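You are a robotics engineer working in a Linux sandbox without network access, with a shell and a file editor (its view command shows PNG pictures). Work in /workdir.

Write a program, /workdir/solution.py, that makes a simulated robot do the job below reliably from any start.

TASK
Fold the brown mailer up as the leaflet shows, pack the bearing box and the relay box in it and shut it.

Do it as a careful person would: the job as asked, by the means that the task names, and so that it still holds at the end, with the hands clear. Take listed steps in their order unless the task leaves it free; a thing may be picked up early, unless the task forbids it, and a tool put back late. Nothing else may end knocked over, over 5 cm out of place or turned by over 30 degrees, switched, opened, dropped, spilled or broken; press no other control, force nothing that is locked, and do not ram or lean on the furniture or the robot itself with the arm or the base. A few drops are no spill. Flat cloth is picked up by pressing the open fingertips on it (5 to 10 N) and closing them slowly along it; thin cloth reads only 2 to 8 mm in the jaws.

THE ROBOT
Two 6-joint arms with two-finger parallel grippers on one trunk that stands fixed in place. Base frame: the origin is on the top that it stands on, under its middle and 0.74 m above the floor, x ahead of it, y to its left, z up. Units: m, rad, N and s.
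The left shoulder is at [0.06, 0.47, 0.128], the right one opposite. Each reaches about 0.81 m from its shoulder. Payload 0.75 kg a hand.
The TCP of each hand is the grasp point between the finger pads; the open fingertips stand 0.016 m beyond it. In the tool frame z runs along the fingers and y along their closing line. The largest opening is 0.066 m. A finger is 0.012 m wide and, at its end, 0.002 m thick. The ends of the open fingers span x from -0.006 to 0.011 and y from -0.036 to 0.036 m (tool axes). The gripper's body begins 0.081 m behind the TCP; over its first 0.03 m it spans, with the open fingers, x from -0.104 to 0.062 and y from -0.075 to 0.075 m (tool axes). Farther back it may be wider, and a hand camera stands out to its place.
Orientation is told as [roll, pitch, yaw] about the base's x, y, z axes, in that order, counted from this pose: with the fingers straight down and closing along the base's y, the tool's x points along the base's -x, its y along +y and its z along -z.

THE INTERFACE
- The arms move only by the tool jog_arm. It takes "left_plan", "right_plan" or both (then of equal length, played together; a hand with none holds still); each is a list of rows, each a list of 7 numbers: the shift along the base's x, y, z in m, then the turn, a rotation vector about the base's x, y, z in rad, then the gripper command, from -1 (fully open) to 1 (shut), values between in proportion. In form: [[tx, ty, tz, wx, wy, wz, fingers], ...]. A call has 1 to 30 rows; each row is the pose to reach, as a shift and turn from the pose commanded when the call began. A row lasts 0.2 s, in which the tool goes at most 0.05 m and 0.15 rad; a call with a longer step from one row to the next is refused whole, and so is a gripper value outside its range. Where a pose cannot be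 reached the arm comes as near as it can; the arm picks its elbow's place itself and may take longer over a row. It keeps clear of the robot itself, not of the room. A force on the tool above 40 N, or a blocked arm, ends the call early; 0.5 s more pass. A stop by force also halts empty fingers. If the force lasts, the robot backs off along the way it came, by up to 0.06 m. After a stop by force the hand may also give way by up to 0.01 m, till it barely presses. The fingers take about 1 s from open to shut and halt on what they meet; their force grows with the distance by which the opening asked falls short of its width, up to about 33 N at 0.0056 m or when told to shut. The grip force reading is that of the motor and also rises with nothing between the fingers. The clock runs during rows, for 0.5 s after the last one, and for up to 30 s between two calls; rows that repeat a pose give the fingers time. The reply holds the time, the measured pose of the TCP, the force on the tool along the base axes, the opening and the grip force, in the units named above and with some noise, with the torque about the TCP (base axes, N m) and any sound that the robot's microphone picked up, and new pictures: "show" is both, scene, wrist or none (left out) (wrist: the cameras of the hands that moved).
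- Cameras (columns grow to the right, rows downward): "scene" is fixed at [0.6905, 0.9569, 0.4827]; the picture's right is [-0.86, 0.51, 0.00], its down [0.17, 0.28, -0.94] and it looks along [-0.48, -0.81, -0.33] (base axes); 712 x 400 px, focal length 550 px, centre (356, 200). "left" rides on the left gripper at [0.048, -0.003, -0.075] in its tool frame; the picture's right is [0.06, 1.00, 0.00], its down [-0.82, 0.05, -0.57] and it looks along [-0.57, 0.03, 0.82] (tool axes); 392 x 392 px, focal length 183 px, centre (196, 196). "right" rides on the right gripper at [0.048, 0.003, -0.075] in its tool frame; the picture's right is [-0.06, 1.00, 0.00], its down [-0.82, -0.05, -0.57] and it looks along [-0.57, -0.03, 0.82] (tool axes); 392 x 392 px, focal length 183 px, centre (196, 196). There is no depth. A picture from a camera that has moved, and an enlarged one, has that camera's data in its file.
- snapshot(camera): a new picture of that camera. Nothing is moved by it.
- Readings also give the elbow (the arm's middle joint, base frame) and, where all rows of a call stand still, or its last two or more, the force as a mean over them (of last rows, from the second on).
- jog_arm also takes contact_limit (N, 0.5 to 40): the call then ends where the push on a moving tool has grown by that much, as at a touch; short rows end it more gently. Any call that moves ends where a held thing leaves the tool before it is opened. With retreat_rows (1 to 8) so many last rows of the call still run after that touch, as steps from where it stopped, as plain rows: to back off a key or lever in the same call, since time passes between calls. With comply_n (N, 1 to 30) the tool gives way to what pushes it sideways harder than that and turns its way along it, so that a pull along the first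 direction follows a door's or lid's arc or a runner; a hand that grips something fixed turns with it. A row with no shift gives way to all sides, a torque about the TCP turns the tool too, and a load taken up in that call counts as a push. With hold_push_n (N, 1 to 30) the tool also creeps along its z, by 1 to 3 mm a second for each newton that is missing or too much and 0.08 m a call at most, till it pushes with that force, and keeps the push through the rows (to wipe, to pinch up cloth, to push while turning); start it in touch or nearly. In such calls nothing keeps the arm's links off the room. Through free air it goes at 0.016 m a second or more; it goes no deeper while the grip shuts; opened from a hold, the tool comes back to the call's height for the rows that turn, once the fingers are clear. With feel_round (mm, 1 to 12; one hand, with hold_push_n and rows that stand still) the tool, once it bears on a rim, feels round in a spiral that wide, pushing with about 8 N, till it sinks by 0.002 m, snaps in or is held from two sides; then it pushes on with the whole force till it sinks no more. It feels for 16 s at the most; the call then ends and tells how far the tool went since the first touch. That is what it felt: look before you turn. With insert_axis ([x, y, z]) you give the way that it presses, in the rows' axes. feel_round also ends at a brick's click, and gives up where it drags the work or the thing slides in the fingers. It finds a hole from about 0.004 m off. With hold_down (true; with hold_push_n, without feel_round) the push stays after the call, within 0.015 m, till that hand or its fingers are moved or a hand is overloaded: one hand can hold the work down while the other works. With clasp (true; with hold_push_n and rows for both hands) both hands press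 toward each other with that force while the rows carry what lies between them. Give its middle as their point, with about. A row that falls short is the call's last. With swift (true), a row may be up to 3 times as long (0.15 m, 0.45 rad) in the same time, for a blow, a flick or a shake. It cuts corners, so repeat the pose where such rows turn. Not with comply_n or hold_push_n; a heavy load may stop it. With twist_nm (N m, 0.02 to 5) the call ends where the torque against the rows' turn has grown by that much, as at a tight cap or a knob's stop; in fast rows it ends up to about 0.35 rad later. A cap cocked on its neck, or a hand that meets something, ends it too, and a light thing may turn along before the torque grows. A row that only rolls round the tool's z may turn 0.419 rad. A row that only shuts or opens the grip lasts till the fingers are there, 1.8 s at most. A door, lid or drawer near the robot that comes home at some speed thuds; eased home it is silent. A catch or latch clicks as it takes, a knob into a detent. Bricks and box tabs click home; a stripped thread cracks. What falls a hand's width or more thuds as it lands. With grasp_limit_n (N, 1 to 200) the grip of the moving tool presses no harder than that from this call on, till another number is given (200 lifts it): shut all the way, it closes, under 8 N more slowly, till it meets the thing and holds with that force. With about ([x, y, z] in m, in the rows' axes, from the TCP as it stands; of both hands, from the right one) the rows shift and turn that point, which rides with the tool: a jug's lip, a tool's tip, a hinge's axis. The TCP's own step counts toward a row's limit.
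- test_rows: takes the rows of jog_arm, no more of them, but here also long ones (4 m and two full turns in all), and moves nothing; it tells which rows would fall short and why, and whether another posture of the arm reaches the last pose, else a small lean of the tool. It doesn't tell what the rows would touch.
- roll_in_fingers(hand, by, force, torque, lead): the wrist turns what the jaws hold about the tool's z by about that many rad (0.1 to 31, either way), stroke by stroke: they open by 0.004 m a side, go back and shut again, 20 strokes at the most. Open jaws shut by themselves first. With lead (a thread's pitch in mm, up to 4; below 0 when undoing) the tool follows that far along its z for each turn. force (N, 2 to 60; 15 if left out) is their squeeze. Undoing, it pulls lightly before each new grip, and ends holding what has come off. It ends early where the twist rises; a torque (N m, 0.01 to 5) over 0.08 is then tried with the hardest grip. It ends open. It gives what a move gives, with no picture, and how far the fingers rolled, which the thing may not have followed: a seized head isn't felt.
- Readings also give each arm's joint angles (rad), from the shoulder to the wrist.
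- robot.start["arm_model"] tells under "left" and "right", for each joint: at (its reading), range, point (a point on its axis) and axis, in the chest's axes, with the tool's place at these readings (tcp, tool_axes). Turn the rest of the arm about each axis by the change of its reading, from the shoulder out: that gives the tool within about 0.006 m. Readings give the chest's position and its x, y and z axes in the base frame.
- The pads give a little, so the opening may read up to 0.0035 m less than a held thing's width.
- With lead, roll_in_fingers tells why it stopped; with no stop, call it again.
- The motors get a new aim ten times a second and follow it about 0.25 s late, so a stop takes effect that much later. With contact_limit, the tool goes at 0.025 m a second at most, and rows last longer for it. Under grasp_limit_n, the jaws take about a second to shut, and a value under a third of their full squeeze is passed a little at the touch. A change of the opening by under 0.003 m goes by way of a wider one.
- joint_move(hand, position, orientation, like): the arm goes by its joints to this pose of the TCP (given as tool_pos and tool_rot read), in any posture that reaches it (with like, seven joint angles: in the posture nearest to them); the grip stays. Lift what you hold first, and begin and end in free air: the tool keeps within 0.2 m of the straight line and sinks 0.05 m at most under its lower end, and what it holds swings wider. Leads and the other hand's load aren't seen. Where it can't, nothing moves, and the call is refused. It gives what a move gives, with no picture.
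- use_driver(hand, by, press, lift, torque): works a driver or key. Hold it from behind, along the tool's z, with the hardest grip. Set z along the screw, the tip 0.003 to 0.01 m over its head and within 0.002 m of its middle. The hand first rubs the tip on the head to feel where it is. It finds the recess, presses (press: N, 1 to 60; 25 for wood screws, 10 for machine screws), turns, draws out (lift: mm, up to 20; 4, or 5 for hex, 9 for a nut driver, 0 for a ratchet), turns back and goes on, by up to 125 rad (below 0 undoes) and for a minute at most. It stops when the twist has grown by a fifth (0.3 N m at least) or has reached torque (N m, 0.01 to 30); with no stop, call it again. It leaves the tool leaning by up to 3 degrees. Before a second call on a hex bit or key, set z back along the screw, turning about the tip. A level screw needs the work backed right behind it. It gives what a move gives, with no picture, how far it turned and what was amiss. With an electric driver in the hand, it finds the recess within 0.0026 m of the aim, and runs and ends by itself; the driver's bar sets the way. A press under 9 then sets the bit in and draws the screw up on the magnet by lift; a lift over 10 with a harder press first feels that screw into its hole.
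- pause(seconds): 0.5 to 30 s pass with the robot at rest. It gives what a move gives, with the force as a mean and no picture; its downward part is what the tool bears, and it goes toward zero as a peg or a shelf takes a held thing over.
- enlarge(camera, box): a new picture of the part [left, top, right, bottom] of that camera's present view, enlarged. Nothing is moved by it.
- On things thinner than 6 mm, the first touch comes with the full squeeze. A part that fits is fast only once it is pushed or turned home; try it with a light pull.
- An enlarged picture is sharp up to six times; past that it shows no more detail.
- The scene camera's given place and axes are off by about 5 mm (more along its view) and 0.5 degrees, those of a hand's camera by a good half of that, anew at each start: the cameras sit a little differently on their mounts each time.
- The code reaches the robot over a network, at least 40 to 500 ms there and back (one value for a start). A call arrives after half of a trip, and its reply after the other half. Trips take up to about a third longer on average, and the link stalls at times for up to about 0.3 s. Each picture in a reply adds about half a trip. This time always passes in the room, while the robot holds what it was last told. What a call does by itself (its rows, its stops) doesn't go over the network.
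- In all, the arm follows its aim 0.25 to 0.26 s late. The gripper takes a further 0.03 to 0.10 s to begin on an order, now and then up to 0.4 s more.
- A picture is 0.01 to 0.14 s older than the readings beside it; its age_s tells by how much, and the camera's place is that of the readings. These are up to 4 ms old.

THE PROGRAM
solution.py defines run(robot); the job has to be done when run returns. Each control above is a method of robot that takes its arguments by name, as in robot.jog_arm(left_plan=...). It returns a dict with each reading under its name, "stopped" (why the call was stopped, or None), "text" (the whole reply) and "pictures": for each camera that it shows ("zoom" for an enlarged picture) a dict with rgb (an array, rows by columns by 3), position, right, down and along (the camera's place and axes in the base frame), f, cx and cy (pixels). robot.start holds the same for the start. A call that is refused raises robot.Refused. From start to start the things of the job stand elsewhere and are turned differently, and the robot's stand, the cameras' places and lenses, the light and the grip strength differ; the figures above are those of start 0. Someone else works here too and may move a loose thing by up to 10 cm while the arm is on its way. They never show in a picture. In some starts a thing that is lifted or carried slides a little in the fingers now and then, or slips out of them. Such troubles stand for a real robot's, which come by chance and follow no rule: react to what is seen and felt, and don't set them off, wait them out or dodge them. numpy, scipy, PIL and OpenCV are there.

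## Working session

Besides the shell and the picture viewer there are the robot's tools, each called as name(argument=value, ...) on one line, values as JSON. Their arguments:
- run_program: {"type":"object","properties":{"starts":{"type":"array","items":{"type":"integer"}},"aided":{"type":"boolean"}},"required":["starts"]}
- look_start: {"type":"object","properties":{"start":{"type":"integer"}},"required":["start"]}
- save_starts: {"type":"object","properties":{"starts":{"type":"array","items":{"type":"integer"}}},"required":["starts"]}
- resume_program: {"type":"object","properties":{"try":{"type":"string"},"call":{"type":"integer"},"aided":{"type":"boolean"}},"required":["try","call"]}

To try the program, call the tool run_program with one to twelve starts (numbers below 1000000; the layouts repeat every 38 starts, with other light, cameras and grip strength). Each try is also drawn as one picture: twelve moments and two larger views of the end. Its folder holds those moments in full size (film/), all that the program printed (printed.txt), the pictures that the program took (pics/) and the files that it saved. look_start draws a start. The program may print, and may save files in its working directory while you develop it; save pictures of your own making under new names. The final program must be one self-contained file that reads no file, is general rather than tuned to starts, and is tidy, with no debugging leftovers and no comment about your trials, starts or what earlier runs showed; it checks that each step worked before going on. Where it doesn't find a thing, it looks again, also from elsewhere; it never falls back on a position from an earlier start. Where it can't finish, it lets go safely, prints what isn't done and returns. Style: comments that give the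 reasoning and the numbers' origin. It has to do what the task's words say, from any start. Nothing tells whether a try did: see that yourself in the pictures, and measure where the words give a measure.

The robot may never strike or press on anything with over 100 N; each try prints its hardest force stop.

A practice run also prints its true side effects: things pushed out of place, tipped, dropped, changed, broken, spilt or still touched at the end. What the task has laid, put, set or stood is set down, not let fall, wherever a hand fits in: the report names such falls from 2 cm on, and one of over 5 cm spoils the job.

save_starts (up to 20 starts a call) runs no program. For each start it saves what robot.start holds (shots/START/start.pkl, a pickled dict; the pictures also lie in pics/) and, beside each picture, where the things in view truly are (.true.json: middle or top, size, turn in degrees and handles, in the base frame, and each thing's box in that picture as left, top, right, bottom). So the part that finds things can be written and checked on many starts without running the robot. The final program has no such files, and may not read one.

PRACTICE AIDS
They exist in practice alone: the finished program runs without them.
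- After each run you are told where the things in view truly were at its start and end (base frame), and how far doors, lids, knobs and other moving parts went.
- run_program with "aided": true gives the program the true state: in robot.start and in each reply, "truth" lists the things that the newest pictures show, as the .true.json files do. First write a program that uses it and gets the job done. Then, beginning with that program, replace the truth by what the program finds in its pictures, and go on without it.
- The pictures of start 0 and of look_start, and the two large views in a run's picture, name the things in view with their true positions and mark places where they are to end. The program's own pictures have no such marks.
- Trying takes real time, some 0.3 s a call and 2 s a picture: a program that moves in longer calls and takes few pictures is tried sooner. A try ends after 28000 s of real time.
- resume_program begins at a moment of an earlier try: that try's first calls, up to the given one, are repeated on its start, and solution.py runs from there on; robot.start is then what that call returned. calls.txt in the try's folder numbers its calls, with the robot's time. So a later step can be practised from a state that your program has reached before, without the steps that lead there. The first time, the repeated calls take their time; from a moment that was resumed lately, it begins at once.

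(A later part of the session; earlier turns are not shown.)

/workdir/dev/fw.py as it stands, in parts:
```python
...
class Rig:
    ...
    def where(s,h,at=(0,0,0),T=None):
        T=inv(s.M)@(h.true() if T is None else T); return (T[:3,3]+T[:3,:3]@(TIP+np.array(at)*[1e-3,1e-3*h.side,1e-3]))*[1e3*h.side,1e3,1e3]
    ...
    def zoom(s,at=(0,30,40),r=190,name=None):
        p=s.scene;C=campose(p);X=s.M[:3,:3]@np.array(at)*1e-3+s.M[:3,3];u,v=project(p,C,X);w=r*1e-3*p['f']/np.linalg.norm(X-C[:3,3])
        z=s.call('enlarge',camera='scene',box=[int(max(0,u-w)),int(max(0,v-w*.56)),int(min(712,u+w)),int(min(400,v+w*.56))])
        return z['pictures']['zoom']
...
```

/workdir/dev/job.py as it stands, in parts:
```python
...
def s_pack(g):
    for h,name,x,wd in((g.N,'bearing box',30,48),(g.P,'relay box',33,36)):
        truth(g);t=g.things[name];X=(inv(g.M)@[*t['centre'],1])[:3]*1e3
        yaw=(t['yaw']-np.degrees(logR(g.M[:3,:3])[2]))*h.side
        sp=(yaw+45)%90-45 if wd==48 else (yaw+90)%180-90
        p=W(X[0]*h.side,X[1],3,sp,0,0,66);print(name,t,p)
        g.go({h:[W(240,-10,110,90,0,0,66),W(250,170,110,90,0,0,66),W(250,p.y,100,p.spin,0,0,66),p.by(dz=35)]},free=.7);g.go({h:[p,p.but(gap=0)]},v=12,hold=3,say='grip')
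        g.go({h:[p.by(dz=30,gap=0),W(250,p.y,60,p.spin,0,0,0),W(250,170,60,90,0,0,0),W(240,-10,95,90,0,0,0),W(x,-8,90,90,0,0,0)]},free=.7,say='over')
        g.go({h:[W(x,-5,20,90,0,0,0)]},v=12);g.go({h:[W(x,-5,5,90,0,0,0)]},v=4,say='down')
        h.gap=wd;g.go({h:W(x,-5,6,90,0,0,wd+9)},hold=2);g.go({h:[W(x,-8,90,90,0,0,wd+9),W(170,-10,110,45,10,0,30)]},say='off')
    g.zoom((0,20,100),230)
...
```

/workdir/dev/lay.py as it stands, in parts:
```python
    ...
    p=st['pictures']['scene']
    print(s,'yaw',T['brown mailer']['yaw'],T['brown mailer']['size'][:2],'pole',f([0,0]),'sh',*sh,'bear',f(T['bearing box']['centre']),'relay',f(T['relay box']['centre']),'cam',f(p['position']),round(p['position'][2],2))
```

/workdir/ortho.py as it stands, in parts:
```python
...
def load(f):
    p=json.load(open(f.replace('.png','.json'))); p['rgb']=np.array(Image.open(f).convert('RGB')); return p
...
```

```bash
mkdir -p /workdir/src && cd /workdir/src && cat > p1_geo.py <<'E'
"""Fold the roll-end mailer, pack the two small boxes in it and shut it.

Inside this file lengths are in mm, angles in degrees and forces in N, except
for the arms' joint angles (rad). The mailer's frame has its origin on the table
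under the middle of the floor, x along the floor and y toward the lid. Of two
like parts, "+" is the one at +x, which the left hand works on.

Card springs back by about half of a fold, or by 0.4 of it if the fold is held
for 10 to 20 s. So a panel that has to stand by itself is folded far past square.
"""
import re
from collections import namedtuple

import cv2
import numpy as np
from scipy.optimize import least_squares
from scipy.spatial.transform import Rotation


class Failed(Exception):
    """A step did not work and cannot be put right."""


# ------------------------------------------------------------------ geometry

X_AXIS, Y_AXIS, Z_AXIS = np.eye(3)


def sin(angle):
    return np.sin(np.radians(angle))


def cos(angle):
    return np.cos(np.radians(angle))


def norm(vectors):
    return np.linalg.norm(vectors, axis=-1)


def unit(vectors):
    return vectors / (norm(vectors)[..., None] + 1e-9)


def wrap(angle, period=360):
    return (angle + period / 2) % period - period / 2


def turn(vector):
    """Rotation matrix of a rotation vector in rad."""
    return cv2.Rodrigues(np.array(vector, float))[0]


def turn_between(start, end):
    """Rotation vector in rad that takes one pose's axes to another's."""
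    return Rotation.from_matrix(end[:3, :3] @ start[:3, :3].T).as_rotvec()


def pose(axes, place):
    result = np.eye(4)
    result[:3, :3], result[:3, 3] = axes, place
    return result


def inverse(frame):
    return pose(frame[:3, :3].T, -frame[:3, :3].T @ frame[:3, 3])


def carry(frame, points):
    return np.asarray(points) @ frame[:3, :3].T + frame[:3, 3]


def hinge(point, vector):
    """Turn by a rotation vector in rad about an axis through a point."""
    axes = turn(vector)
    return pose(axes, point - axes @ point)


def on_table(x, y, yaw):
    return pose(turn(Z_AXIS * np.radians(yaw)), [x, y, 0])


def yaw_of(frame):
    return np.degrees(np.arctan2(frame[1, 0], frame[0, 0]))


def lifted(points, z=0.0):
    points = np.asarray(points, float)
    return np.concatenate([points, np.zeros_like(points[..., :1]) + z], axis=-1)


def grid(*ranges):
    return np.stack(np.meshgrid(*ranges, indexing="ij"), -1).reshape(-1, len(ranges))


# ---------------------------------------------------------------- the mailer

HALF_CARD = 1.5
Panel = namedtuple("Panel", "parent point axis outline")


def make_panels():
    """The flat blank, measured from pictures. A positive angle folds inward."""
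    def whole(half):
        return half + [(-x, y) for x, y in half[::-1]]

    table = {
        "floor": (None, (0, 0), (1, 0), whole([(93.3, -54), (93.3, 54)])),
        "front": ("floor", (0, -54), (-1, 0), whole(
            [(4, -103.2), (8, -106), (11, -113.5), (90, -113.5), (90, -54)])),
        "back": ("floor", (0, 54), (1, 0), whole([(90, 54), (90, 113)])),
        "lid": ("back", (0, 113), (1, 0), whole([(82.3, 113), (82.3, 218)])),
        "flap": ("lid", (0, 218), (1, 0), whole(
            [(78, 218), (78, 249), (76.5, 257), (72, 264.5), (65, 269.5), (56, 271.5)])),
    }
    sided = {
        "front ear": ("front", 90, [(90, -57.5), (90, -111.5), (116, -110), (140.7, -96),
                                    (140.7, -61.5), (136.7, -57.5)]),
        "back ear": ("back", 90, [(90, 57.5), (136.7, 57.5), (140.7, 61.5), (140.7, 95.5),
                                  (116, 109.5), (90, 111)]),
        "wing": ("lid", 82.3, [(82.3, 116), (90, 117), (101, 121.8), (112, 130.5), (123, 144),
                               (133, 160), (133, 194), (82.3, 212)]),
        "outer": ("floor", 93.3, [(93.3, -54.5), (102, -55.7), (152.3, -55.7), (152.3, 55.7),
                                  (102, 55.7), (93.3, 54.5)]),
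        "top": ("outer", 152.3, [(152.3, -51.8), (159.1, -51.5), (159.1, 51.5), (152.3, 51.8)]),
        "inner": ("top", 159.1, [(159.1, -51.5), (217.5, -48.6), (217.5, -40), (220.5, -38),
                                 (220.5, -19), (217.5, -17), (217.5, 17), (220.5, 19),
                                 (220.5, 38), (217.5, 40), (217.5, 48.6), (159.1, 51.5)]),
    }
    for side, mark in ((1, "+"), (-1, "-")):
        for name, (parent, x, outline) in sided.items():
            table[name + mark] = (parent + mark if parent in sided else parent, (side * x, 0),
                                  (0, -side), [(side * u, v) for u, v in outline][::side])
    return {name: Panel(row[0], *map(lifted, row[1:])) for name, row in table.items()}


PANELS = make_panels()
NAMES = list(PANELS)
PARENT = np.array([NAMES.index(p.parent or "floor") for p in PANELS.values()])


def rides_on(name, root):
    return name is not None and (name == root or rides_on(PANELS[name].parent, root))


RIDES = np.array([[rides_on(name, root) for name in NAMES] for root in NAMES])


def make_chart():
    """Which panel covers each square mm of the flat blank (-1: none)."""
    chart = np.full((601, 601), -1, np.int16)
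    for number, panel in enumerate(PANELS.values()):
        cv2.fillPoly(chart, [np.round(panel.outline[:, :2] + 300).astype(np.int32)], number)
    return chart


CHART = make_chart()


def panel_at(points):
    cells = np.clip(np.round(points[..., :2] + 300), 0, 600).astype(int)
    return CHART[cells[..., 1], cells[..., 0]]


def make_rim(spacing=5):
    """Points along all panel edges: place, outward normal, panel, crease (0: cut edge)."""
    rows = []
    for number, panel in enumerate(PANELS.values()):
        for a, b in zip(panel.outline, np.roll(panel.outline, -1, 0)):
            normal = np.cross(unit(b - a), Z_AXIS)
            count = int(norm(b - a) // spacing)
            for share in (np.arange(count) + 0.5) / max(count, 1):
                point = a + (b - a) * share
                other = panel_at(point + 1.6 * normal)
                joined = other >= 0 and (PARENT[other] == number or PARENT[number] == other)
                rows.append((point, normal, number, max(number, other) if joined else 0))
    return map(np.array, zip(*rows))


RIM_POINT, RIM_NORMAL, RIM_PANEL, RIM_CREASE = make_rim()


class Mailer:
    """Where the mailer is believed to lie, and how far each crease is folded."""

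    def __init__(self, frame, angles=None):
        self.frame = frame
        self.angles = dict(angles or dict.fromkeys(NAMES, 0.0))

    def folded(self, changes):
        return Mailer(self.frame, {**self.angles, **changes})

    def shifted(self, x, y, yaw):
        place = self.frame[:2, 3] + (x, y)
        return Mailer(on_table(*place, yaw_of(self.frame) + yaw), self.angles)

    def panel_frames(self):
        """For each panel, the map from the flat blank's middle layer to the base frame."""
        frames = {None: self.frame @ pose(np.eye(3), Z_AXIS * HALF_CARD)}
        for name, panel in PANELS.items():
            fold = hinge(panel.point, panel.axis * np.radians(self.angles[name]))
            frames[name] = frames[panel.parent] @ fold
        return np.array([frames[name] for name in NAMES])

    def outlines(self):
        return [carry(frame, panel.outline)
                for frame, panel in zip(self.panel_frames(), PANELS.values())]

    @property
    def lid_slope(self):
        """How far the lid stands open: 0 when shut, 90 when upright."""
        return 180 - self.angles["back"] - self.angles["lid"]
E
cd /workdir; python3 - <<'E'
import sys;sys.path.insert(0,'dev')
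from blank import *
import pickle,json,glob
np.set_printoptions(precision=2,suppress=True,linewidth=200)
for i in range(20):
    s=pickle.load(open(f'shots/{i}/start.pkl','rb'));out=[]
    for k in('scene','left','right'):
        f=cv2.GaussianBlur(s['pictures'][k]['rgb'].astype(np.float32),(0,0),1)+4
        r=np.log(f[...,0]/f[...,1]);b=np.log(f[...,2]/f[...,1]);m=(r>.16)&(f[...,0]>80);t=(r<.05)&(b>-.15)&(f[...,1]>85);d=f.max(2)<70
        out.append('%s c%.2f %.2f %3d t%5.2f %5.2f %3d d%2d'%(k[0],np.median(r[m]),np.median(b[m]),np.median(f[...,1][m]),np.median(r[t]),np.median(b[t]),np.median(f[...,1][t]),np.median(f[...,1][d])) if m.sum()>50 else k[0]+' -')
    print(i,' | '.join(out))
E
```

```text
0 s c0.18 -0.37  87 t-0.05 -0.07 114 d43 | l c0.16 -0.32 113 t-0.03 -0.08 124 d36 | r -
1 s c0.17 -0.29  96 t-0.05 -0.09 140 d45 | l - | r c0.16 -0.27 108 t-0.03 -0.04 110 d34
2 s c0.17 -0.33 106 t-0.02 -0.09 110 d44 | l c0.18 -0.33 129 t 0.00 -0.09 134 d38 | r c0.18 -0.29 113 t-0.00 -0.06 116 d35
3 s c0.20 -0.40  83 t-0.03 -0.10 106 d40 | l - | r c0.17 -0.32 110 t-0.02 -0.09 120 d34
4 s c0.19 -0.36 110 t-0.01 -0.13 164 d51 | l - | r -
5 s c0.19 -0.32  95 t-0.01 -0.09 128 d48 | l c0.17 -0.25 123 t-0.01 -0.03 121 d36 | r c0.17 -0.26 115 t-0.01 -0.03 130 d37
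6 s c0.19 -0.35  97 t-0.02 -0.08 131 d40 | l c0.17 -0.30 120 t-0.01 -0.06 126 d35 | r c0.16 -0.30 126 t-0.02 -0.07 125 d41
7 s c0.28 -0.22  92 t-0.12 -0.06 129 d44 | l c0.16 -0.30 119 t-0.02 -0.04 134 d37 | r c0.19 -0.34 123 t 0.01 -0.10 132 d38
8 s c0.19 -0.33  98 t-0.02 -0.09 133 d58 | l - | r c0.17 -0.28 129 t-0.02 -0.05 126 d38
9 s c0.17 -0.39 115 t-0.01 -0.14 125 d48 | l c0.18 -0.37 108 t-0.01 -0.13 112 d32 | r c0.18 -0.38 116 t-0.00 -0.14 117 d33
10 s c0.59 -0.05  89 t-0.05 -0.11 169 d55 | l - | r -
11 s c0.19 -0.36 100 t-0.02 -0.13 156 d49 | l - | r -
12 s c0.16 -0.34 119 t-0.02 -0.10 127 d50 | l - | r -
13 s c0.16 -0.35 100 t-0.05 -0.08 133 d47 | l - | r c0.17 -0.33 132 t-0.01 -0.10 133 d41
14 s c0.19 -0.37  93 t-0.01 -0.10 127 d50 | l c0.17 -0.32 112 t-0.03 -0.09 119 d39 | r c0.19 -0.33 115 t 0.00 -0.08 132 d36
15 s c0.18 -0.36  93 t-0.02 -0.07 129 d43 | l - | r -
16 s c0.17 -0.36  99 t-0.02 -0.11 112 d44 | l - | r -
17 s c0.17 -0.31 128 t 0.02 -0.10 166 d55 | l c0.17 -0.30 146 t 0.01 -0.05 158 d44 | r -
18 s c0.19 -0.36  98 t-0.03 -0.08 125 d48 | l - | r -
19 s c0.19 -0.41 116 t-0.03 -0.13 131 d51 | l - | r c0.18 -0.35 122 t-0.00 -0.11 124 d37
```

```bash
cd /workdir; python3 - <<'E'
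import pickle,numpy as np,cv2,glob
from PIL import Image
for i in(5,15):
  s=pickle.load(open(f'shots/{i}/start.pkl','rb'));a=s['pictures']['scene']['rgb'];b=np.array(Image.open(f'shots/{i}/pics/000_scene.png'))
  print(a.dtype,a.shape,abs(a.astype(int)-b).max(),a[285:290,320:325].mean((0,1)),b[285:290,320:325].mean((0,1)))
for f in sorted(glob.glob('runs/008*/pics/*left.png'))[:3]+glob.glob('runs/062_start5/pics/000_scene.png')+glob.glob('runs/061*/pics/*zoom.png')+['shots/5/pics/000_scene.png']:
  a=cv2.GaussianBlur(np.array(Image.open(f)).astype(np.float32),(0,0),1)+4;r=np.log(a[...,0]/a[...,1]);print(f,np.histogram(r,np.arange(-.2,.5,.05))[0]*1000//r.size)
E
```

```text
uint8 (400, 712, 3) 0 [122.76 105.76  81.28] [122.76 105.76  81.28]
uint8 (400, 712, 3) 0 [132.92 114.92  85.92] [132.92 114.92  85.92]
runs/008_start15/pics/000_left.png [  0   0 140 717  58   2  72   0   0   0   0   0   0]
runs/008_start15/pics/001_left.png [  0   0 246 477  41  18 214   0   0   0   0   0   0]
runs/008_start15/pics/002_left.png [  0   0  86 539  38  12 319   0   0   0   0   0   0]
runs/062_start5/pics/000_scene.png [  0   0  56 632 182  21  75  27   3   0   0   0   0]
runs/061_start15/pics/368_zoom.png [  0   1 143 459  25   7  42 304   0   0   0   0   0]
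shots/5/pics/000_scene.png [  0   0  56 632 182  21  75  27   3   0   0   0   0]
```

```bash
cd /workdir; python3 - <<'E'
import pickle,numpy as np,cv2,glob
from PIL import Image
for i in range(20):
    s=pickle.load(open(f'shots/{i}/start.pkl','rb'));out=[]
    for k in('scene','left','right'):
        f=cv2.GaussianBlur(s['pictures'][k]['rgb'].astype(np.float32),(0,0),1)+4
        r=np.log(f[...,0]/f[...,1]);b=np.log(f[...,2]/f[...,1]);n=np.median(r[f[...,1]>70]);m=(r>n+.075)&(f[...,1]>70)
        out.append('%s n%5.2f c%.2f %.2f %3d %2d%%'%(k[0],n,np.median(r[m])-n,np.median(b[m]),np.median(f[...,1][m]),m.mean()*100) if m.sum()>50 else k[0]+' -')
    print(i,' | '.join(out))
a=np.array(Image.open('shots/7/pics/000_scene.png'))[:392];L=[a]
for f in sorted(glob.glob('runs/008*/pics/*left.png'))[2:4]: L.append(np.array(Image.open(f)))
Image.fromarray(np.hstack(L)).save('pics/m1.png')
E
```

```text
0 s n-0.02 c0.15 -0.30 104  4% | l n 0.02 c0.13 -0.32 114 10% | r n-0.00 c0.13 -0.29 106 11%
1 s n-0.04 c0.15 -0.22 121  8% | l n-0.04 c0.13 -0.23 114 11% | r n 0.01 c0.14 -0.27 108 15%
2 s n 0.01 c0.15 -0.32 105  4% | l n 0.05 c0.13 -0.33 129  5% | r n 0.05 c0.13 -0.29 113 11%
3 s n-0.00 c0.15 -0.33 100 10% | l n 0.00 c0.13 -0.32 127 11% | r n 0.01 c0.15 -0.32 109  0%
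4 s n-0.01 c0.14 -0.30 127  4% | l n-0.03 c0.12 -0.30 152 15% | r n 0.01 c0.12 -0.32 143 17%
5 s n-0.01 c0.15 -0.24 111 11% | l n 0.01 c0.15 -0.25 123 18% | r n 0.03 c0.13 -0.26 116 22%
6 s n-0.02 c0.15 -0.29 111  9% | l n 0.03 c0.15 -0.30 120 10% | r n 0.03 c0.13 -0.30 127 17%
7 s n-0.12 c0.15 -0.21 114 10% | l n 0.03 c0.12 -0.29 120 20% | r n 0.06 c0.14 -0.33 123  3%
8 s n-0.01 c0.15 -0.26 115  5% | l n 0.01 c0.12 -0.26 146 11% | r n 0.02 c0.14 -0.28 128 14%
9 s n 0.02 c0.15 -0.38 115  3% | l n 0.05 c0.13 -0.37 108 12% | r n 0.03 c0.14 -0.38 116  9%
10 s n-0.05 c0.14 -0.27 138  5% | l n-0.06 c0.12 -0.22 147 18% | r n-0.06 c0.13 -0.24 142 15%
11 s n-0.01 c0.15 -0.30 125  6% | l n-0.00 c0.12 -0.30 137 14% | r n 0.00 c0.14 -0.33 133 11%
12 s n 0.01 c0.15 -0.33 121 11% | l n-0.02 c0.13 -0.30 111 18% | r n-0.01 c0.14 -0.30 137 14%
13 s n-0.05 c0.15 -0.29 119  8% | l n-0.04 c0.13 -0.26 119 13% | r n 0.02 c0.14 -0.33 132  8%
14 s n-0.00 c0.15 -0.30 110  4% | l n-0.00 c0.16 -0.32 120 17% | r n 0.05 c0.14 -0.33 115 19%
15 s n-0.02 c0.15 -0.28 114  9% | l n-0.01 c0.13 -0.29 126  7% | r n-0.02 c0.14 -0.29 118  3%
16 s n 0.01 c0.15 -0.35 100  4% | l n 0.01 c0.12 -0.31 156 25% | r n-0.00 c0.15 -0.33 121  4%
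17 s n 0.03 c0.14 -0.30 132 10% | l n 0.06 c0.10 -0.30 147 20% | r n 0.01 c0.12 -0.29 107  9%
18 s n-0.01 c0.15 -0.30 112  3% | l - | r -
19 s n-0.00 c0.15 -0.36 128  8% | l n-0.02 c0.13 -0.33 137  5% | r n 0.04 c0.14 -0.35 121 10%
```

View /workdir/pics/m1.png

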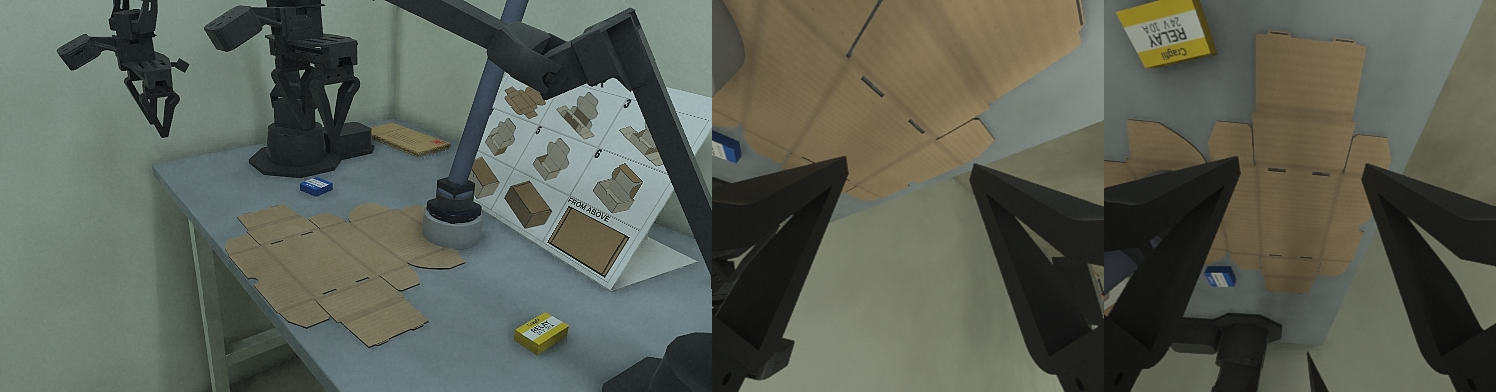

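```bash
cd /workdir/src && cat > p2_see.py <<'E'


# -------------------------------------------------------------------- seeing

def camera_pose(picture):
    axes = np.array([picture["right"], picture["down"], picture["along"]]).T
    return pose(Rotation.from_matrix(axes).as_matrix(), np.array(picture["position"]) * 1000)


class View:
    """One picture, its camera's pose, and its pixels sorted into card, robot and the rest."""

    def __init__(self, picture, camera, tone=None):
        self.camera, self.focal = camera, picture["f"]
        self.centre = np.array([picture["cx"], picture["cy"]]) - 0.5
        rgb = picture["rgb"].astype(np.float32) + 4
        self.colour = np.log(cv2.GaussianBlur(rgb, (0, 0), 0.6))
        red, green, blue = cv2.split(cv2.GaussianBlur(rgb, (0, 0), 1.1))
        self.redness, self.blueness = np.log(red / green), np.log(blue / green)
        self.tone = tone or self.card_tone(green)
        redness, blueness, bright = self.tone
        self.redness -= redness
        self.blueness -= blueness
        # Card is 0.11 to 0.16 redder than table and walls; the robot has a third of its light.
        self.card = (abs(self.redness - 0.04) < 0.1) & (abs(self.blueness + 0.05) < 0.25)
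        self.card &= green > 0.2 * bright
        self.robot = (green < 0.5 * bright) & ~self.card
        self.kinds = np.float32(np.dstack([self.card, self.robot, ~(self.card | self.robot)]))
        self.votes = cv2.resize(self.kinds[..., 0] - self.kinds[..., 2], None,
                                fx=0.25, fy=0.25, interpolation=cv2.INTER_AREA)

    def card_tone(self, green):
        """Each camera has its own cast, so the card's colour is taken from the picture."""
        lit = green > 70
        level = np.percentile(self.redness[lit], 98)
        for _ in range(4):
            card = lit & (abs(self.redness - level) < 0.05)
            level = np.median(self.redness[card])
        return level, np.median(self.blueness[card]), np.median(green[card])

    def project(self, points):
        local = (points - self.camera[:3, 3]) @ self.camera[:3, :3]
        return local[..., :2] / np.maximum(local[..., 2:], 10) * self.focal + self.centre

    def on_plane(self, pixels, z):
        rays = lifted((pixels - self.centre) / self.focal, 1) @ self.camera[:3, :3].T
        reach = (z - self.camera[2, 3]) / np.minimum(rays[..., 2:], -1e-3)
        return self.camera[:3, 3] + rays * reach

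    def overlap(self, outlines):
        """Card pixels less background pixels under these polygons."""
        mask = np.zeros(self.votes.shape, np.uint8)
        for outline in outlines:
            cv2.fillPoly(mask, [np.int32(self.project(outline) * 4 - 6)], 1, shift=4)
        return self.votes[mask > 0].sum()


def sample(image, pixels, outside):
    pixels = pixels.astype(np.float32)
    return cv2.remap(image, pixels[..., 0], pixels[..., 1], cv2.INTER_LINEAR,
                     borderMode=cv2.BORDER_CONSTANT, borderValue=outside)


def ray_hits(frames, eye, points, own):
    """How far behind each point its line of sight meets each other panel (nan: misses)."""
    axes, places = frames[:, :3, :3], frames[:, None, :3, 3]
    start, end = (eye - places) @ axes, (points - places) @ axes
    share = start[..., 2] / (start[..., 2] - end[..., 2] + 1e-9)
    numbers = np.arange(len(frames))[:, None]
    hit = (panel_at(start + (end - start) * share[..., None]) == numbers) & (numbers != own)
    return np.where(hit & (share > 0), (share - 1) * norm(points - eye), np.nan)


Edges = namedtuple("Edges", "points panels slopes offsets strengths on_card")


def find_edges(view, mailer, reach, root="floor", outline_only=False):
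    """Seek, within reach pixels, the picture's edge for each rim point that should show."""
    frames, eye = mailer.panel_frames(), view.camera[:3, 3]
    chosen = RIDES[NAMES.index(root)][RIM_PANEL]
    panels, crease = RIM_PANEL[chosen], RIM_CREASE[chosen]
    axes = frames[panels, :3, :3]
    points = np.einsum("nij,nj->ni", axes, RIM_POINT[chosen]) + frames[panels, :3, 3]
    outward = np.einsum("nij,nj->ni", axes, RIM_NORMAL[chosen])
    facing = (axes[:, :, 2] * unit(eye - points)).sum(1)
    # Inside a crease the face ends early, at the mitre; outside it runs on a little.
    bend = np.array([mailer.angles[name] for name in NAMES])[crease] * np.sign(facing)
    mitre = np.clip(np.tan(np.radians(bend) / 2), -0.6, 2)
    points += HALF_CARD * (axes[:, :, 2] * np.sign(facing)[:, None] - outward * mitre[:, None])
    pixels = view.project(points)
    along = unit(view.project(points + np.cross(axes[:, :, 2], outward)) - pixels)
    across = along[:, ::-1] * (1, -1)
    across *= np.sign(((view.project(points + outward) - pixels) * across).sum(1))[:, None]
    hidden = (ray_hits(frames, eye, points - 2 * outward, panels) < 0).any(0)
    backed = np.isfinite(ray_hits(frames, eye, points + 7 * outward, panels)).any(0)
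    keep = ~hidden & (abs(facing) > 0.17) & ((crease == 0) | (abs(bend) > 40) | ~backed)
    keep &= ~(backed & outline_only)

    # Colour profiles across the edge, in half pixels, with 6 pixels to spare at each end.
    steps = np.arange(-2 * reach - 12, 2 * reach + 13) / 2
    line = pixels[:, None] + across[:, None] * steps[:, None]
    left, middle, right = (sample(view.colour, line + k * along[:, None], 0) for k in (-2, 0, 2))
    colour = (left + middle + right) / 3
    card, robot, ground = np.moveaxis(sample(view.kinds, line, (0, 1, 0)) > 0.5, -1, 0)

    def at(profile, shift):
        return profile[:, 12 + int(2 * shift):len(steps) - 12 + int(2 * shift)]

    def jump(shift):
        return norm(at(colour, shift + 1) - at(colour, shift - 1))

    step = jump(0)
    good = (step >= jump(-0.5)) & (step > jump(0.5)) & at(card, -2.5) & ~at(robot, 6)
    good &= norm(at(colour, -2) - at(colour, -4)) < 0.5 * step + 0.04
    good &= norm(at(left - right, 0)) < 1.3 * step
    good &= at(ground, 6) | (not outline_only)
    strengths = good * np.clip((step - 0.05) / 0.08, 0, 1)
    best = (strengths * np.exp(-(steps[12:-12] / reach) ** 2)).argmax(1)
    strengths = strengths[np.arange(len(best)), best]
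    centre = len(steps) // 2
    keep &= (strengths > 0) | ~(robot[:, centre - 10] | robot[:, centre + 12])
    slopes = np.stack([((view.project(points + axis) - pixels) * across).sum(1)
                       for axis in np.eye(3)], 1)
    return Edges(*(values[keep] for values in (
        points, panels, slopes, steps[12:-12][best], strengths, ~ground[:, centre - 8])))


def evidence(views, mailer, root="floor"):
    """Edges found count for a belief; edges missed, and bare table, count against it."""
    found = [find_edges(view, mailer, 3, root) for view in views]
    return np.concatenate([e.strengths * np.exp(-(e.offsets / 3) ** 2) - 0.3 - 0.7 * ~e.on_card
                           for e in found])


def scan_angle(views, mailer, name, low, high):
    options = [mailer.folded({name: angle}) for angle in np.arange(low, high + 1, 3.0)]
    return max(options, key=lambda option: evidence(views, option, name).sum()
               - abs(option.angles[name] - mailer.angles[name]) / 20)


def scan_place(views, mailer, reach, swing):
    """Coarse search by silhouette: a grid of 25 mm and 15 degrees, then ever finer steps."""
    local = Mailer(np.eye(4), mailer.angles).outlines()

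    def score(option):
        outlines = [carry(option.frame, outline) for outline in local]
        return sum(view.overlap(outlines) for view in views)

    shifts = np.arange(-reach, reach + 1, 25)
    moves = grid(shifts, shifts, np.arange(-swing, swing + 1, 15))
    mailer = max((mailer.shifted(*move) for move in moves), key=score)
    for size in (12, 8, 5, 3):
        moves = grid(*[(0, -size, size)] * 3) * (1, 1, 0.5)
        mailer = max((mailer.shifted(*move) for move in moves), key=score)
    return mailer


def fit(views, mailer, doubts, reaches, place_doubt=(15, 15, 8), camera_doubt=(1, 0.004)):
    """Gauss-Newton fit of the model to the edges.

    Unknown are the mailer's place, the creases named in doubts and a small
    correction of each camera (mm, rad); each is tied to its first value by its doubt.
    """
    first, cameras, names = mailer, [view.camera for view in views], list(doubts)
    scale = np.r_[place_doubt, list(doubts.values()), np.tile(np.repeat(camera_doubt, 3), len(views))]
    state, head = np.zeros(len(scale)), 3 + len(names)
    for reach in reaches:
        frames, blocks = mailer.panel_frames(), []
        for number, view in enumerate(views):
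            edges = find_edges(view, mailer, reach, outline_only=reach > 5)
            block = np.zeros((len(edges.points), len(scale)))
            block[:, :2] = edges.slopes[:, :2]
            block[:, 2] = np.radians(np.cross(edges.points - mailer.frame[:3, 3], edges.slopes)[:, 2])
            for column, name in enumerate(names, 3):
                index, panel = NAMES.index(name), PANELS[name]
                moments = np.cross(edges.points - carry(frames[index], panel.point), edges.slopes)
                axis = np.radians(frames[index, :3, :3] @ panel.axis)
                block[:, column] = moments @ axis * RIDES[index][edges.panels]
            block[:, head + 6 * number:][:, :6] = -np.c_[
                edges.slopes, np.cross(edges.points - view.camera[:3, 3], edges.slopes)]
            blocks.append((block * scale, edges.offsets, edges.strengths))
        slopes, offsets, strengths = map(np.concatenate, zip(*blocks))
        step = np.zeros(len(scale))
        for spread in (reach, reach / 2, reach / 4, reach / 4):
            # Neighbouring points share their errors, so each is trusted to 1.5 pixels only.
            weights = strengths / (1 + ((offsets - slopes @ step) / spread) ** 2) / 1.5 ** 2
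            weighted = slopes.T * weights
            step = np.linalg.solve(weighted @ slopes + np.eye(len(scale)), weighted @ offsets - state)
        state += step
        values = state * scale
        mailer = first.shifted(*values[:3]).folded(
            {name: first.angles[name] + change for name, change in zip(names, values[3:])})
        for view, camera, change in zip(views, cameras, values[head:].reshape(-1, 6)):
            view.camera = pose(turn(change[3:]) @ camera[:3, :3], camera[:3, 3] + change[:3])
    return mailer


def fit_camera(view, mailer, doubt):
    """Find a camera's true pose from the flat blank; gives how well the edges then agree."""
    given, outlines = view.camera, mailer.outlines()

    def score(camera):
        view.camera = camera
        return view.overlap(outlines)

    for size in (1, 0.7, 0.5, 0.3, 0.2):
        options = [hinge(given[:3, 3], move) @ given
                   for move in grid(*[(0, -size, size)] * 3) * doubt[1]]
        view.camera = given = max(options, key=score)
    fit([view], mailer, {}, (16, 12, 8, 6, 4, 3, 3), (0.01, 0.01, 0.01), doubt)
    return evidence([view], mailer)


Item = namedtuple("Item", "name size hue")
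ITEMS = (Item("bearing box", (48, 48, 16), "blue"), Item("relay box", (62, 36, 17), "yellow"))


def item_pixels(view, item):
    if item.hue == "blue":
        return (view.blueness > 0.55) & (view.redness < -0.42)
    return (view.blueness < -0.55) & (view.redness > -0.2)


def find_item(view, item, floor=0.0):
    """The best match for a small box lying at this height: (agreement, x, y, yaw) or None.

    The white label splits its coloured top, so patches less than a box's length
    apart are joined, and the hull round them is compared with the box's outline.
    """
    mask = cv2.morphologyEx(np.uint8(item_pixels(view, item)), cv2.MORPH_OPEN, np.ones((2, 2)))
    pixels = np.argwhere(mask)[:, ::-1] - 0.5
    spots = view.on_plane(pixels, floor + item.size[2] * 0.7)[:, :2]
    within = (abs(spots - (170, 0)) < (300, 520)).all(1)
    pixels, spots = pixels[within], spots[within]
    corners = grid((-0.5, 0.5), (-0.5, 0.5), (0, 1)) * item.size + Z_AXIS * floor
    ways = np.c_[cos(np.arange(0, 360, 10)), sin(np.arange(0, 360, 10))].T
    matches = []
    for _ in range(5):
        if len(spots) < 40:
            break
        seeds = spots[::len(spots) // 40]
        middle = max(seeds, key=lambda seed: (norm(spots - seed) < 40).sum())
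        middle = spots[norm(spots - middle) < 70].mean(0)
        near = norm(spots - middle) < 60
        extent = (pixels[near] @ ways).max(0)
        pixels, spots = pixels[~near], spots[~near]

        def misfit(place):
            return (view.project(carry(on_table(*place), corners)) @ ways).max(0) - extent

        best = min((least_squares(misfit, [*middle, yaw], loss="soft_l1", max_nfev=25)
                    for yaw in (0, 45, 90, 135)), key=lambda result: result.cost)
        width = (extent[:18] + extent[18:]).mean()
        matches.append((1 - 10 * best.fun.std() / width - 5 * abs(best.fun.mean()) / width, *best.x))
    return max(matches, default=None)
E
cat > p3_move.py <<'E'


# -------------------------------------------------------------------- moving

NO_PUSH = (0, 0, 0)
OPEN = 66


class Goal(namedtuple("Goal", "x y z spin out back gap finger push",
                      defaults=(0, 0, 0, OPEN, 0, NO_PUSH))):
    """A pose of the fingertips, told for the left hand; the right hand mirrors it in x.

    At spin 0 the jaws close along y, at 90 along x. The hand leans away from the
    mailer's middle by out and toward the lid by back. finger says which point is
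    meant: 0 is between the fingertips; 1 is the front (spin 0) or outer (spin 90)
    fingertip and -1 the other one. push is the force to exert there.
    """

    def but(self, **changes):
        return self._replace(**changes)

    def by(self, x=0, y=0, z=0, **changes):
        return self._replace(x=self.x + x, y=self.y + y, z=self.z + z, **changes)

    def toward(self, other, share):
        return Goal(*(a + (np.asarray(b) - a) * share for a, b in zip(self, other)))

    @property
    def place(self):
        return np.array(self[:3], float)

    @property
    def axes(self):
        return Rotation.from_euler("XYZ", [-self.back, self.out, self.spin], True).as_matrix()

    @property
    def point(self):
        """The point that is meant, in tool axes: the fingertips end 16 mm beyond the TCP."""
        return np.array([2.5, self.finger * self.gap / 2, 16])


def leaning(axes):
    back, out, spin = Rotation.from_matrix(axes).as_euler("XYZ", True)
    return dict(spin=wrap(spin - 40) + 40, out=out, back=-back)


class Arm:
    """One arm's kinematics, with its sag, friction and softness made up for."""

    JOINTS = [0, 1, 3, 4, 5, 6]                              # the third reading is no joint
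    SAG = np.array([0, 2.8, 2, 12, 8, 0]) * 1e-3             # rad per N m of own weight
    FRICTION = np.array([3, 9, 8, 4.5, 4.7, 3.5]) * 1e-3     # rad by which a joint trails
    SOFTNESS = np.array([20, 3.8, 4, 16, 26, 100]) * 1e-3    # rad per N m of load

    def __init__(self, start, name):
        self.name, self.side, self.mark = name, *((1, "+") if name == "left" else (-1, "-"))
        model = start["arm_model"][name]
        chest = pose(np.array(start["chest axes"]).T, np.array(start["chest position"]) * 1000)
        self.zero = np.array(model["at"])[self.JOINTS]
        self.range = np.array(model["range"])[self.JOINTS]
        self.points = carry(chest, np.array(model["point"])[self.JOINTS] * 1000)
        self.axes = unit(np.array(model["axis"])[self.JOINTS] @ chest[:3, :3].T)
        axes = Rotation.from_matrix(chest[:3, :3] @ np.array(model["tool_axes"]).T).as_matrix()
        self.tool = pose(axes, carry(chest, np.array(model["tcp"]) * 1000))
        self.offsets, self.mount = np.zeros(6), np.eye(4)    # found by Rig.calibrate
        self.goal = Goal(0, 0, 0)
        self.read(start)
        self.rest()
        self.commanded = self.forward(self.joints - 0.8 * self.sag(self.joints))[0]

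    def forward(self, joints):
        """The tool's pose, and each joint's point and axis."""
        frame, points, axes = np.eye(4), [], []
        for point, axis, angle in zip(self.points, self.axes, joints - self.zero):
            points.append(carry(frame, point))
            axes.append(frame[:3, :3] @ axis)
            frame = frame @ hinge(point, axis * angle)
        return frame @ self.tool, np.array(points), np.array(axes)

    def solve(self, target, joints):
        for _ in range(40):
            tool, points, axes = self.forward(joints)
            error = np.r_[(target - tool)[:3, 3] / 1000, turn_between(tool, target)]
            if abs(error).max() < 1e-5:
                break
            slopes = np.c_[np.cross(axes, tool[:3, 3] - points) / 1000, axes]
            step = np.linalg.solve(slopes @ slopes.T + 1e-6 * np.eye(6), slopes @ error)
            joints = joints + step * min(1, 0.4 / abs(step).max())
        return joints

    def sag(self, joints):
        tool, points, axes = self.forward(joints)
        masses = ((1, 0.8, 0.3 * points[1] + 0.7 * points[2]), (2, 0.75, (points[2] + points[4]) / 2),
                  (5, 0.9, points[4] + 90 * tool[:3, 2] - 10 * tool[:3, 0]))
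        return self.SAG * sum((np.cross(centre - points, -9.81e-3 * kg * Z_AXIS) * axes).sum(1)
                              * (np.arange(6) <= link) for link, kg, centre in masses)

    def read(self, reply):
        axes = Rotation.from_euler("xyz", reply[self.name + "_tool_rot"]).as_matrix() * (-1, 1, -1)
        self.reading = pose(axes, np.array(reply[self.name + "_tool_pos"]) * 1000)
        coarse = np.array(reply[self.name + "_joint angles"])[self.JOINTS]
        fine = self.solve(self.reading, coarse)
        self.joints = fine if abs(fine - coarse).max() < 0.02 else coarse
        self.width = reply[self.name + "_grip_width"] * 1000
        self.actual = self.forward(self.joints + self.offsets)[0]

    def rest(self):
        """Take the place where the hand is as its aim."""
        self.aim, self.aimed_joints = self.actual, self.joints
        self.goal = self.goal.but(push=NO_PUSH)
        self.lead, self.bias = np.zeros(6), np.zeros(3)

    def pose_of(self, goal, frame):
        flip = np.array([self.side, 1, 1])
        axes = flip[:, None] * goal.axes * (1, -self.side, -1)
        return frame @ pose(axes, goal.place * flip - axes @ (goal.point * (1, self.side, 1)))

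    def goal_of(self, tool, frame, **changes):
        goal, flip, local = self.goal.but(**changes), np.array([self.side, 1, 1]), inverse(frame) @ tool
        x, y, z = carry(local, goal.point * (1, self.side, 1)) * flip
        axes = flip[:, None] * local[:3, :3] * (1, -self.side, -1)
        return goal.but(x=x, y=y, z=z, **leaning(axes))

    def command(self, goal, frame):
        """The pose to ask for so that the fingertips truly reach the goal and push there."""
        self.goal, self.aim = goal, self.pose_of(goal, frame)
        target = pose(self.aim[:3, :3], self.aim[:3, 3] + self.bias)
        joints = self.solve(target, self.aimed_joints + self.offsets) - self.offsets
        joints = np.clip(joints, self.range[:, 0] + 0.05, self.range[:, 1] - 0.05)
        self.lead = np.clip(self.lead + 5 * (joints - self.aimed_joints), -self.FRICTION, self.FRICTION)
        self.aimed_joints = joints
        tool, points, axes = self.forward(joints + self.offsets)
        force = frame[:3, :3] @ np.multiply(goal.push, (self.side, 1, 1))
        levers = (carry(tool, goal.point * (1, self.side, 1)) - points) / 1000
        torques = (np.cross(levers, force) * axes).sum(1)
        return self.forward(joints + self.lead - self.sag(joints) + self.SOFTNESS * torques)[0]


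# Where the mailer is worked on: between the arms, its lid toward the robot, and
# just far enough out for a hand that leans back by 57 degrees to clear the mast.
BENCH = on_table(210, 0, 90)


class Rig:
    """The two arms and the cameras, and what is believed about the mailer."""

    def __init__(self, robot):
        self.robot = robot
        self.arms = self.left, self.right = Arm(robot.start, "left"), Arm(robot.start, "right")
        self.scene = View(robot.start["pictures"]["scene"], camera_pose(robot.start["pictures"]["scene"]))
        self.mailer = Mailer(BENCH)
        self.tones, self.clicks = {}, 0

    def other(self, arm):
        return self.right if arm is self.left else self.left

    def call(self, control, **arguments):
        reply = getattr(self.robot, control)(**arguments)
        self.clicks += sum(line.count("click") for line in reply["text"].splitlines()
                           if line.startswith("heard"))
        if "left_tool_pos" in reply:
            for arm in self.arms:
                arm.read(reply)
        return reply

    def wait(self, seconds):
        self.call("pause", seconds=seconds)

    def here(self, arm, frame=None, **changes):
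        """The hand's last goal, moved to where the fingertips have really got."""
        frame = self.mailer.frame if frame is None else frame
        x, y, z = arm.goal_of(arm.actual, frame).place
        return arm.goal_of(arm.aim, frame).but(x=x, y=y, z=z, **changes)

    def go(self, plans, speed=125, dwell=0, trim=0, frame=None, **options):
        """Move hands through their goals at speed mm/s; False if something stopped them.

        dwell is the number of rows (0.2 s) to stay at the end. With trim, that share
        of the error left at the end is taken off the moves that follow.
        """
        frame = self.mailer.frame if frame is None else frame
        paths = {}
        for arm, goals in plans.items():
            goals, paths[arm] = [goals] if isinstance(goals, Goal) else goals, []
            last = arm.goal_of(arm.aim, frame, finger=goals[0].finger)
            for goal in goals:
                # A row takes at most 7.5 degrees, 14 mm of opening and 8 N.
                count = int(0.999 * max(
                    norm(goal.place - last.place) * 5 / speed, abs(goal.gap - last.gap) / 14,
                    norm(np.subtract(goal[3:6], last[3:6])) / 7.5,
                    norm(np.subtract(goal.push, last.push)) / 8)) + 1
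                paths[arm] += [last.toward(goal, (k + 1) / count) for k in range(count)]
                last = goal
        count = max(map(len, paths.values())) + dwell
        rows = [{arm: (arm.command(path[min(k, len(path) - 1)], frame), arm.goal.gap)
                 for arm, path in paths.items()} for k in range(count)]
        arrived = self.play(rows, options)
        for arm in plans:
            if arrived:
                arm.bias = np.clip(arm.bias + trim * (arm.aim - arm.actual)[:3, 3], -25, 25)
        return arrived

    def play(self, rows, options):
        """Send rows, each {arm: (pose, opening)}, in calls of 30."""
        while rows:
            rows = self.in_short_steps(rows)
            batch, plans = rows[:30], {}
            for arm in batch[0]:
                plans[arm.name + "_plan"] = [
                    np.r_[(row[arm][0] - arm.commanded)[:3, 3] / 1000,
                          turn_between(arm.commanded, row[arm][0]),
                          np.clip(1 - 2 * row[arm][1] / OPEN, -1, 1)].round(6).tolist() for row in batch]
            reply = self.call("jog_arm", **plans, **options)
            if not reply["stopped"] and "now the measured one" not in reply["text"]:
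                for arm in batch[0]:
                    arm.commanded = batch[-1][arm][0]
                rows = rows[30:]
                continue
            standing = {arm: (arm.commanded, arm.goal.gap) for arm in self.arms}
            for arm in self.arms:
                arm.commanded = arm.reading
            # A panel that gives way between the jaws is reported as a lost hold: carry on.
            lost = re.search(r"row (\d+).*left the tool", reply["text"])
            if not lost:
                for arm in self.arms:
                    arm.rest()
                return False
            rows = [{**standing, **row} for row in rows[min(int(lost[1]), len(rows) - 1):]]
        return True

    @staticmethod
    def in_short_steps(rows):
        """Split every step that exceeds the interface's 50 mm or 0.15 rad."""
        result, last = [], {arm: arm.commanded for arm in rows[0]}
        for row in rows:
            moves = {arm: (turn_between(last[arm], row[arm][0]), (row[arm][0] - last[arm])[:3, 3])
                     for arm in row}
            count = int(max(max(norm(spin) / 0.147, norm(shift) / 49) for spin, shift in moves.values())) + 1
            for share in np.arange(1, count + 1) / count:
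                result.append({arm: (pose(turn(spin * share) @ last[arm][:3, :3],
                                          last[arm][:3, 3] + shift * share), row[arm][1])
                               for arm, (spin, shift) in moves.items()})
            last = {arm: row[arm][0] for arm in row}
        return result

    def press(self, goals, force, frame=None):
        """Set fingertips down on a surface and press; the joints' give sets the force."""
        self.go({arm: [goal.by(z=30), goal.by(z=8)] for arm, goal in goals.items()}, trim=0.6, frame=frame)
        self.go({arm: [goal.by(z=1), goal.but(push=(0, 0, -8))] for arm, goal in goals.items()},
                20, frame=frame)
        self.go({arm: self.here(arm, frame, push=force) for arm in goals}, frame=frame)

    def lift(self, arms, height=40, frame=None):
        """Take the push off first, or the hand's spring would flick the work away."""
        eased = {arm: self.here(arm, frame, push=NO_PUSH) for arm in arms}
        self.go({arm: [goal, goal.by(z=height)] for arm, goal in eased.items()}, frame=frame)

    def hand_view(self, arm):
        picture = self.call("snapshot", camera=arm.name)["pictures"][arm.name]
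        on_tool = inverse(arm.reading) @ camera_pose(picture)
        return View(picture, arm.actual @ on_tool @ arm.mount, self.tones.get(arm.name))

    def scene_view(self, middle=None):
        """The scene camera, enlarged to 0.9 mm a pixel like a hand's camera."""
        middle = carry(self.mailer.frame, (0, 30, 60)) if middle is None else middle
        half = np.array([320, 180]) * self.scene.focal / norm(middle - self.scene.camera[:3, 3])
        half = np.minimum(half, self.scene.centre)
        pixel = np.clip(self.scene.project(middle), half, 2 * self.scene.centre - half)
        box = [int(value) for value in (*(pixel - half), *(pixel + half))]
        picture = self.call("enlarge", camera="scene", box=box)["pictures"]["zoom"]
        given = inverse(camera_pose(self.robot.start["pictures"]["scene"])) @ camera_pose(picture)
        return View(picture, self.scene.camera @ given, self.tones.get("scene"))

    def views(self):
        return [self.hand_view(arm) for arm in self.arms] + [self.scene_view()]
E
cd /workdir; ls runs/062_start5/pics; cat runs/062_start5/pics/00{2,3}_*.json | tr -d ' \n' | cut -c1-900; grep -n "snapshot" runs/062_start5/calls.txt; grep -h "out of reach\|joints allow" runs/*/out.txt runs/*/printed.txt | head -3 | cut -c1-400
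```

```text
000_left.json
000_left.png
000_right.json
000_right.png
000_scene.json
000_scene.png
009_left.json
009_left.png
010_scene.json
010_scene.png
011_zoom.json
011_zoom.png
012_zoom.json
012_zoom.png
013_zoom.json
013_zoom.png
5:5 26.4 s snapshot
6:6 26.5 s snapshot
  !! 40 ["right hand out of reach, approached as far as the arm can: row 3 (row 3: the arm can't take that pose from this posture; short by 0.004 m and 0.017 rad)"]
  !! 68 ["right hand out of reach, approached as far as the arm can: row 3 (row 3: the arm would meet the robot's body; short by 0.006 m and 0.0 rad)"]
  !! 166 ['left hand out of reach, approached as far as the arm can: row 7 (row 7: the arm would meet the other arm; short by 0.02 m and 0.0 rad)']cat: 'runs/062_start5/pics/002_*.json': No such file or directory
cat: 'runs/062_start5/pics/003_*.json': No such file or directory
```

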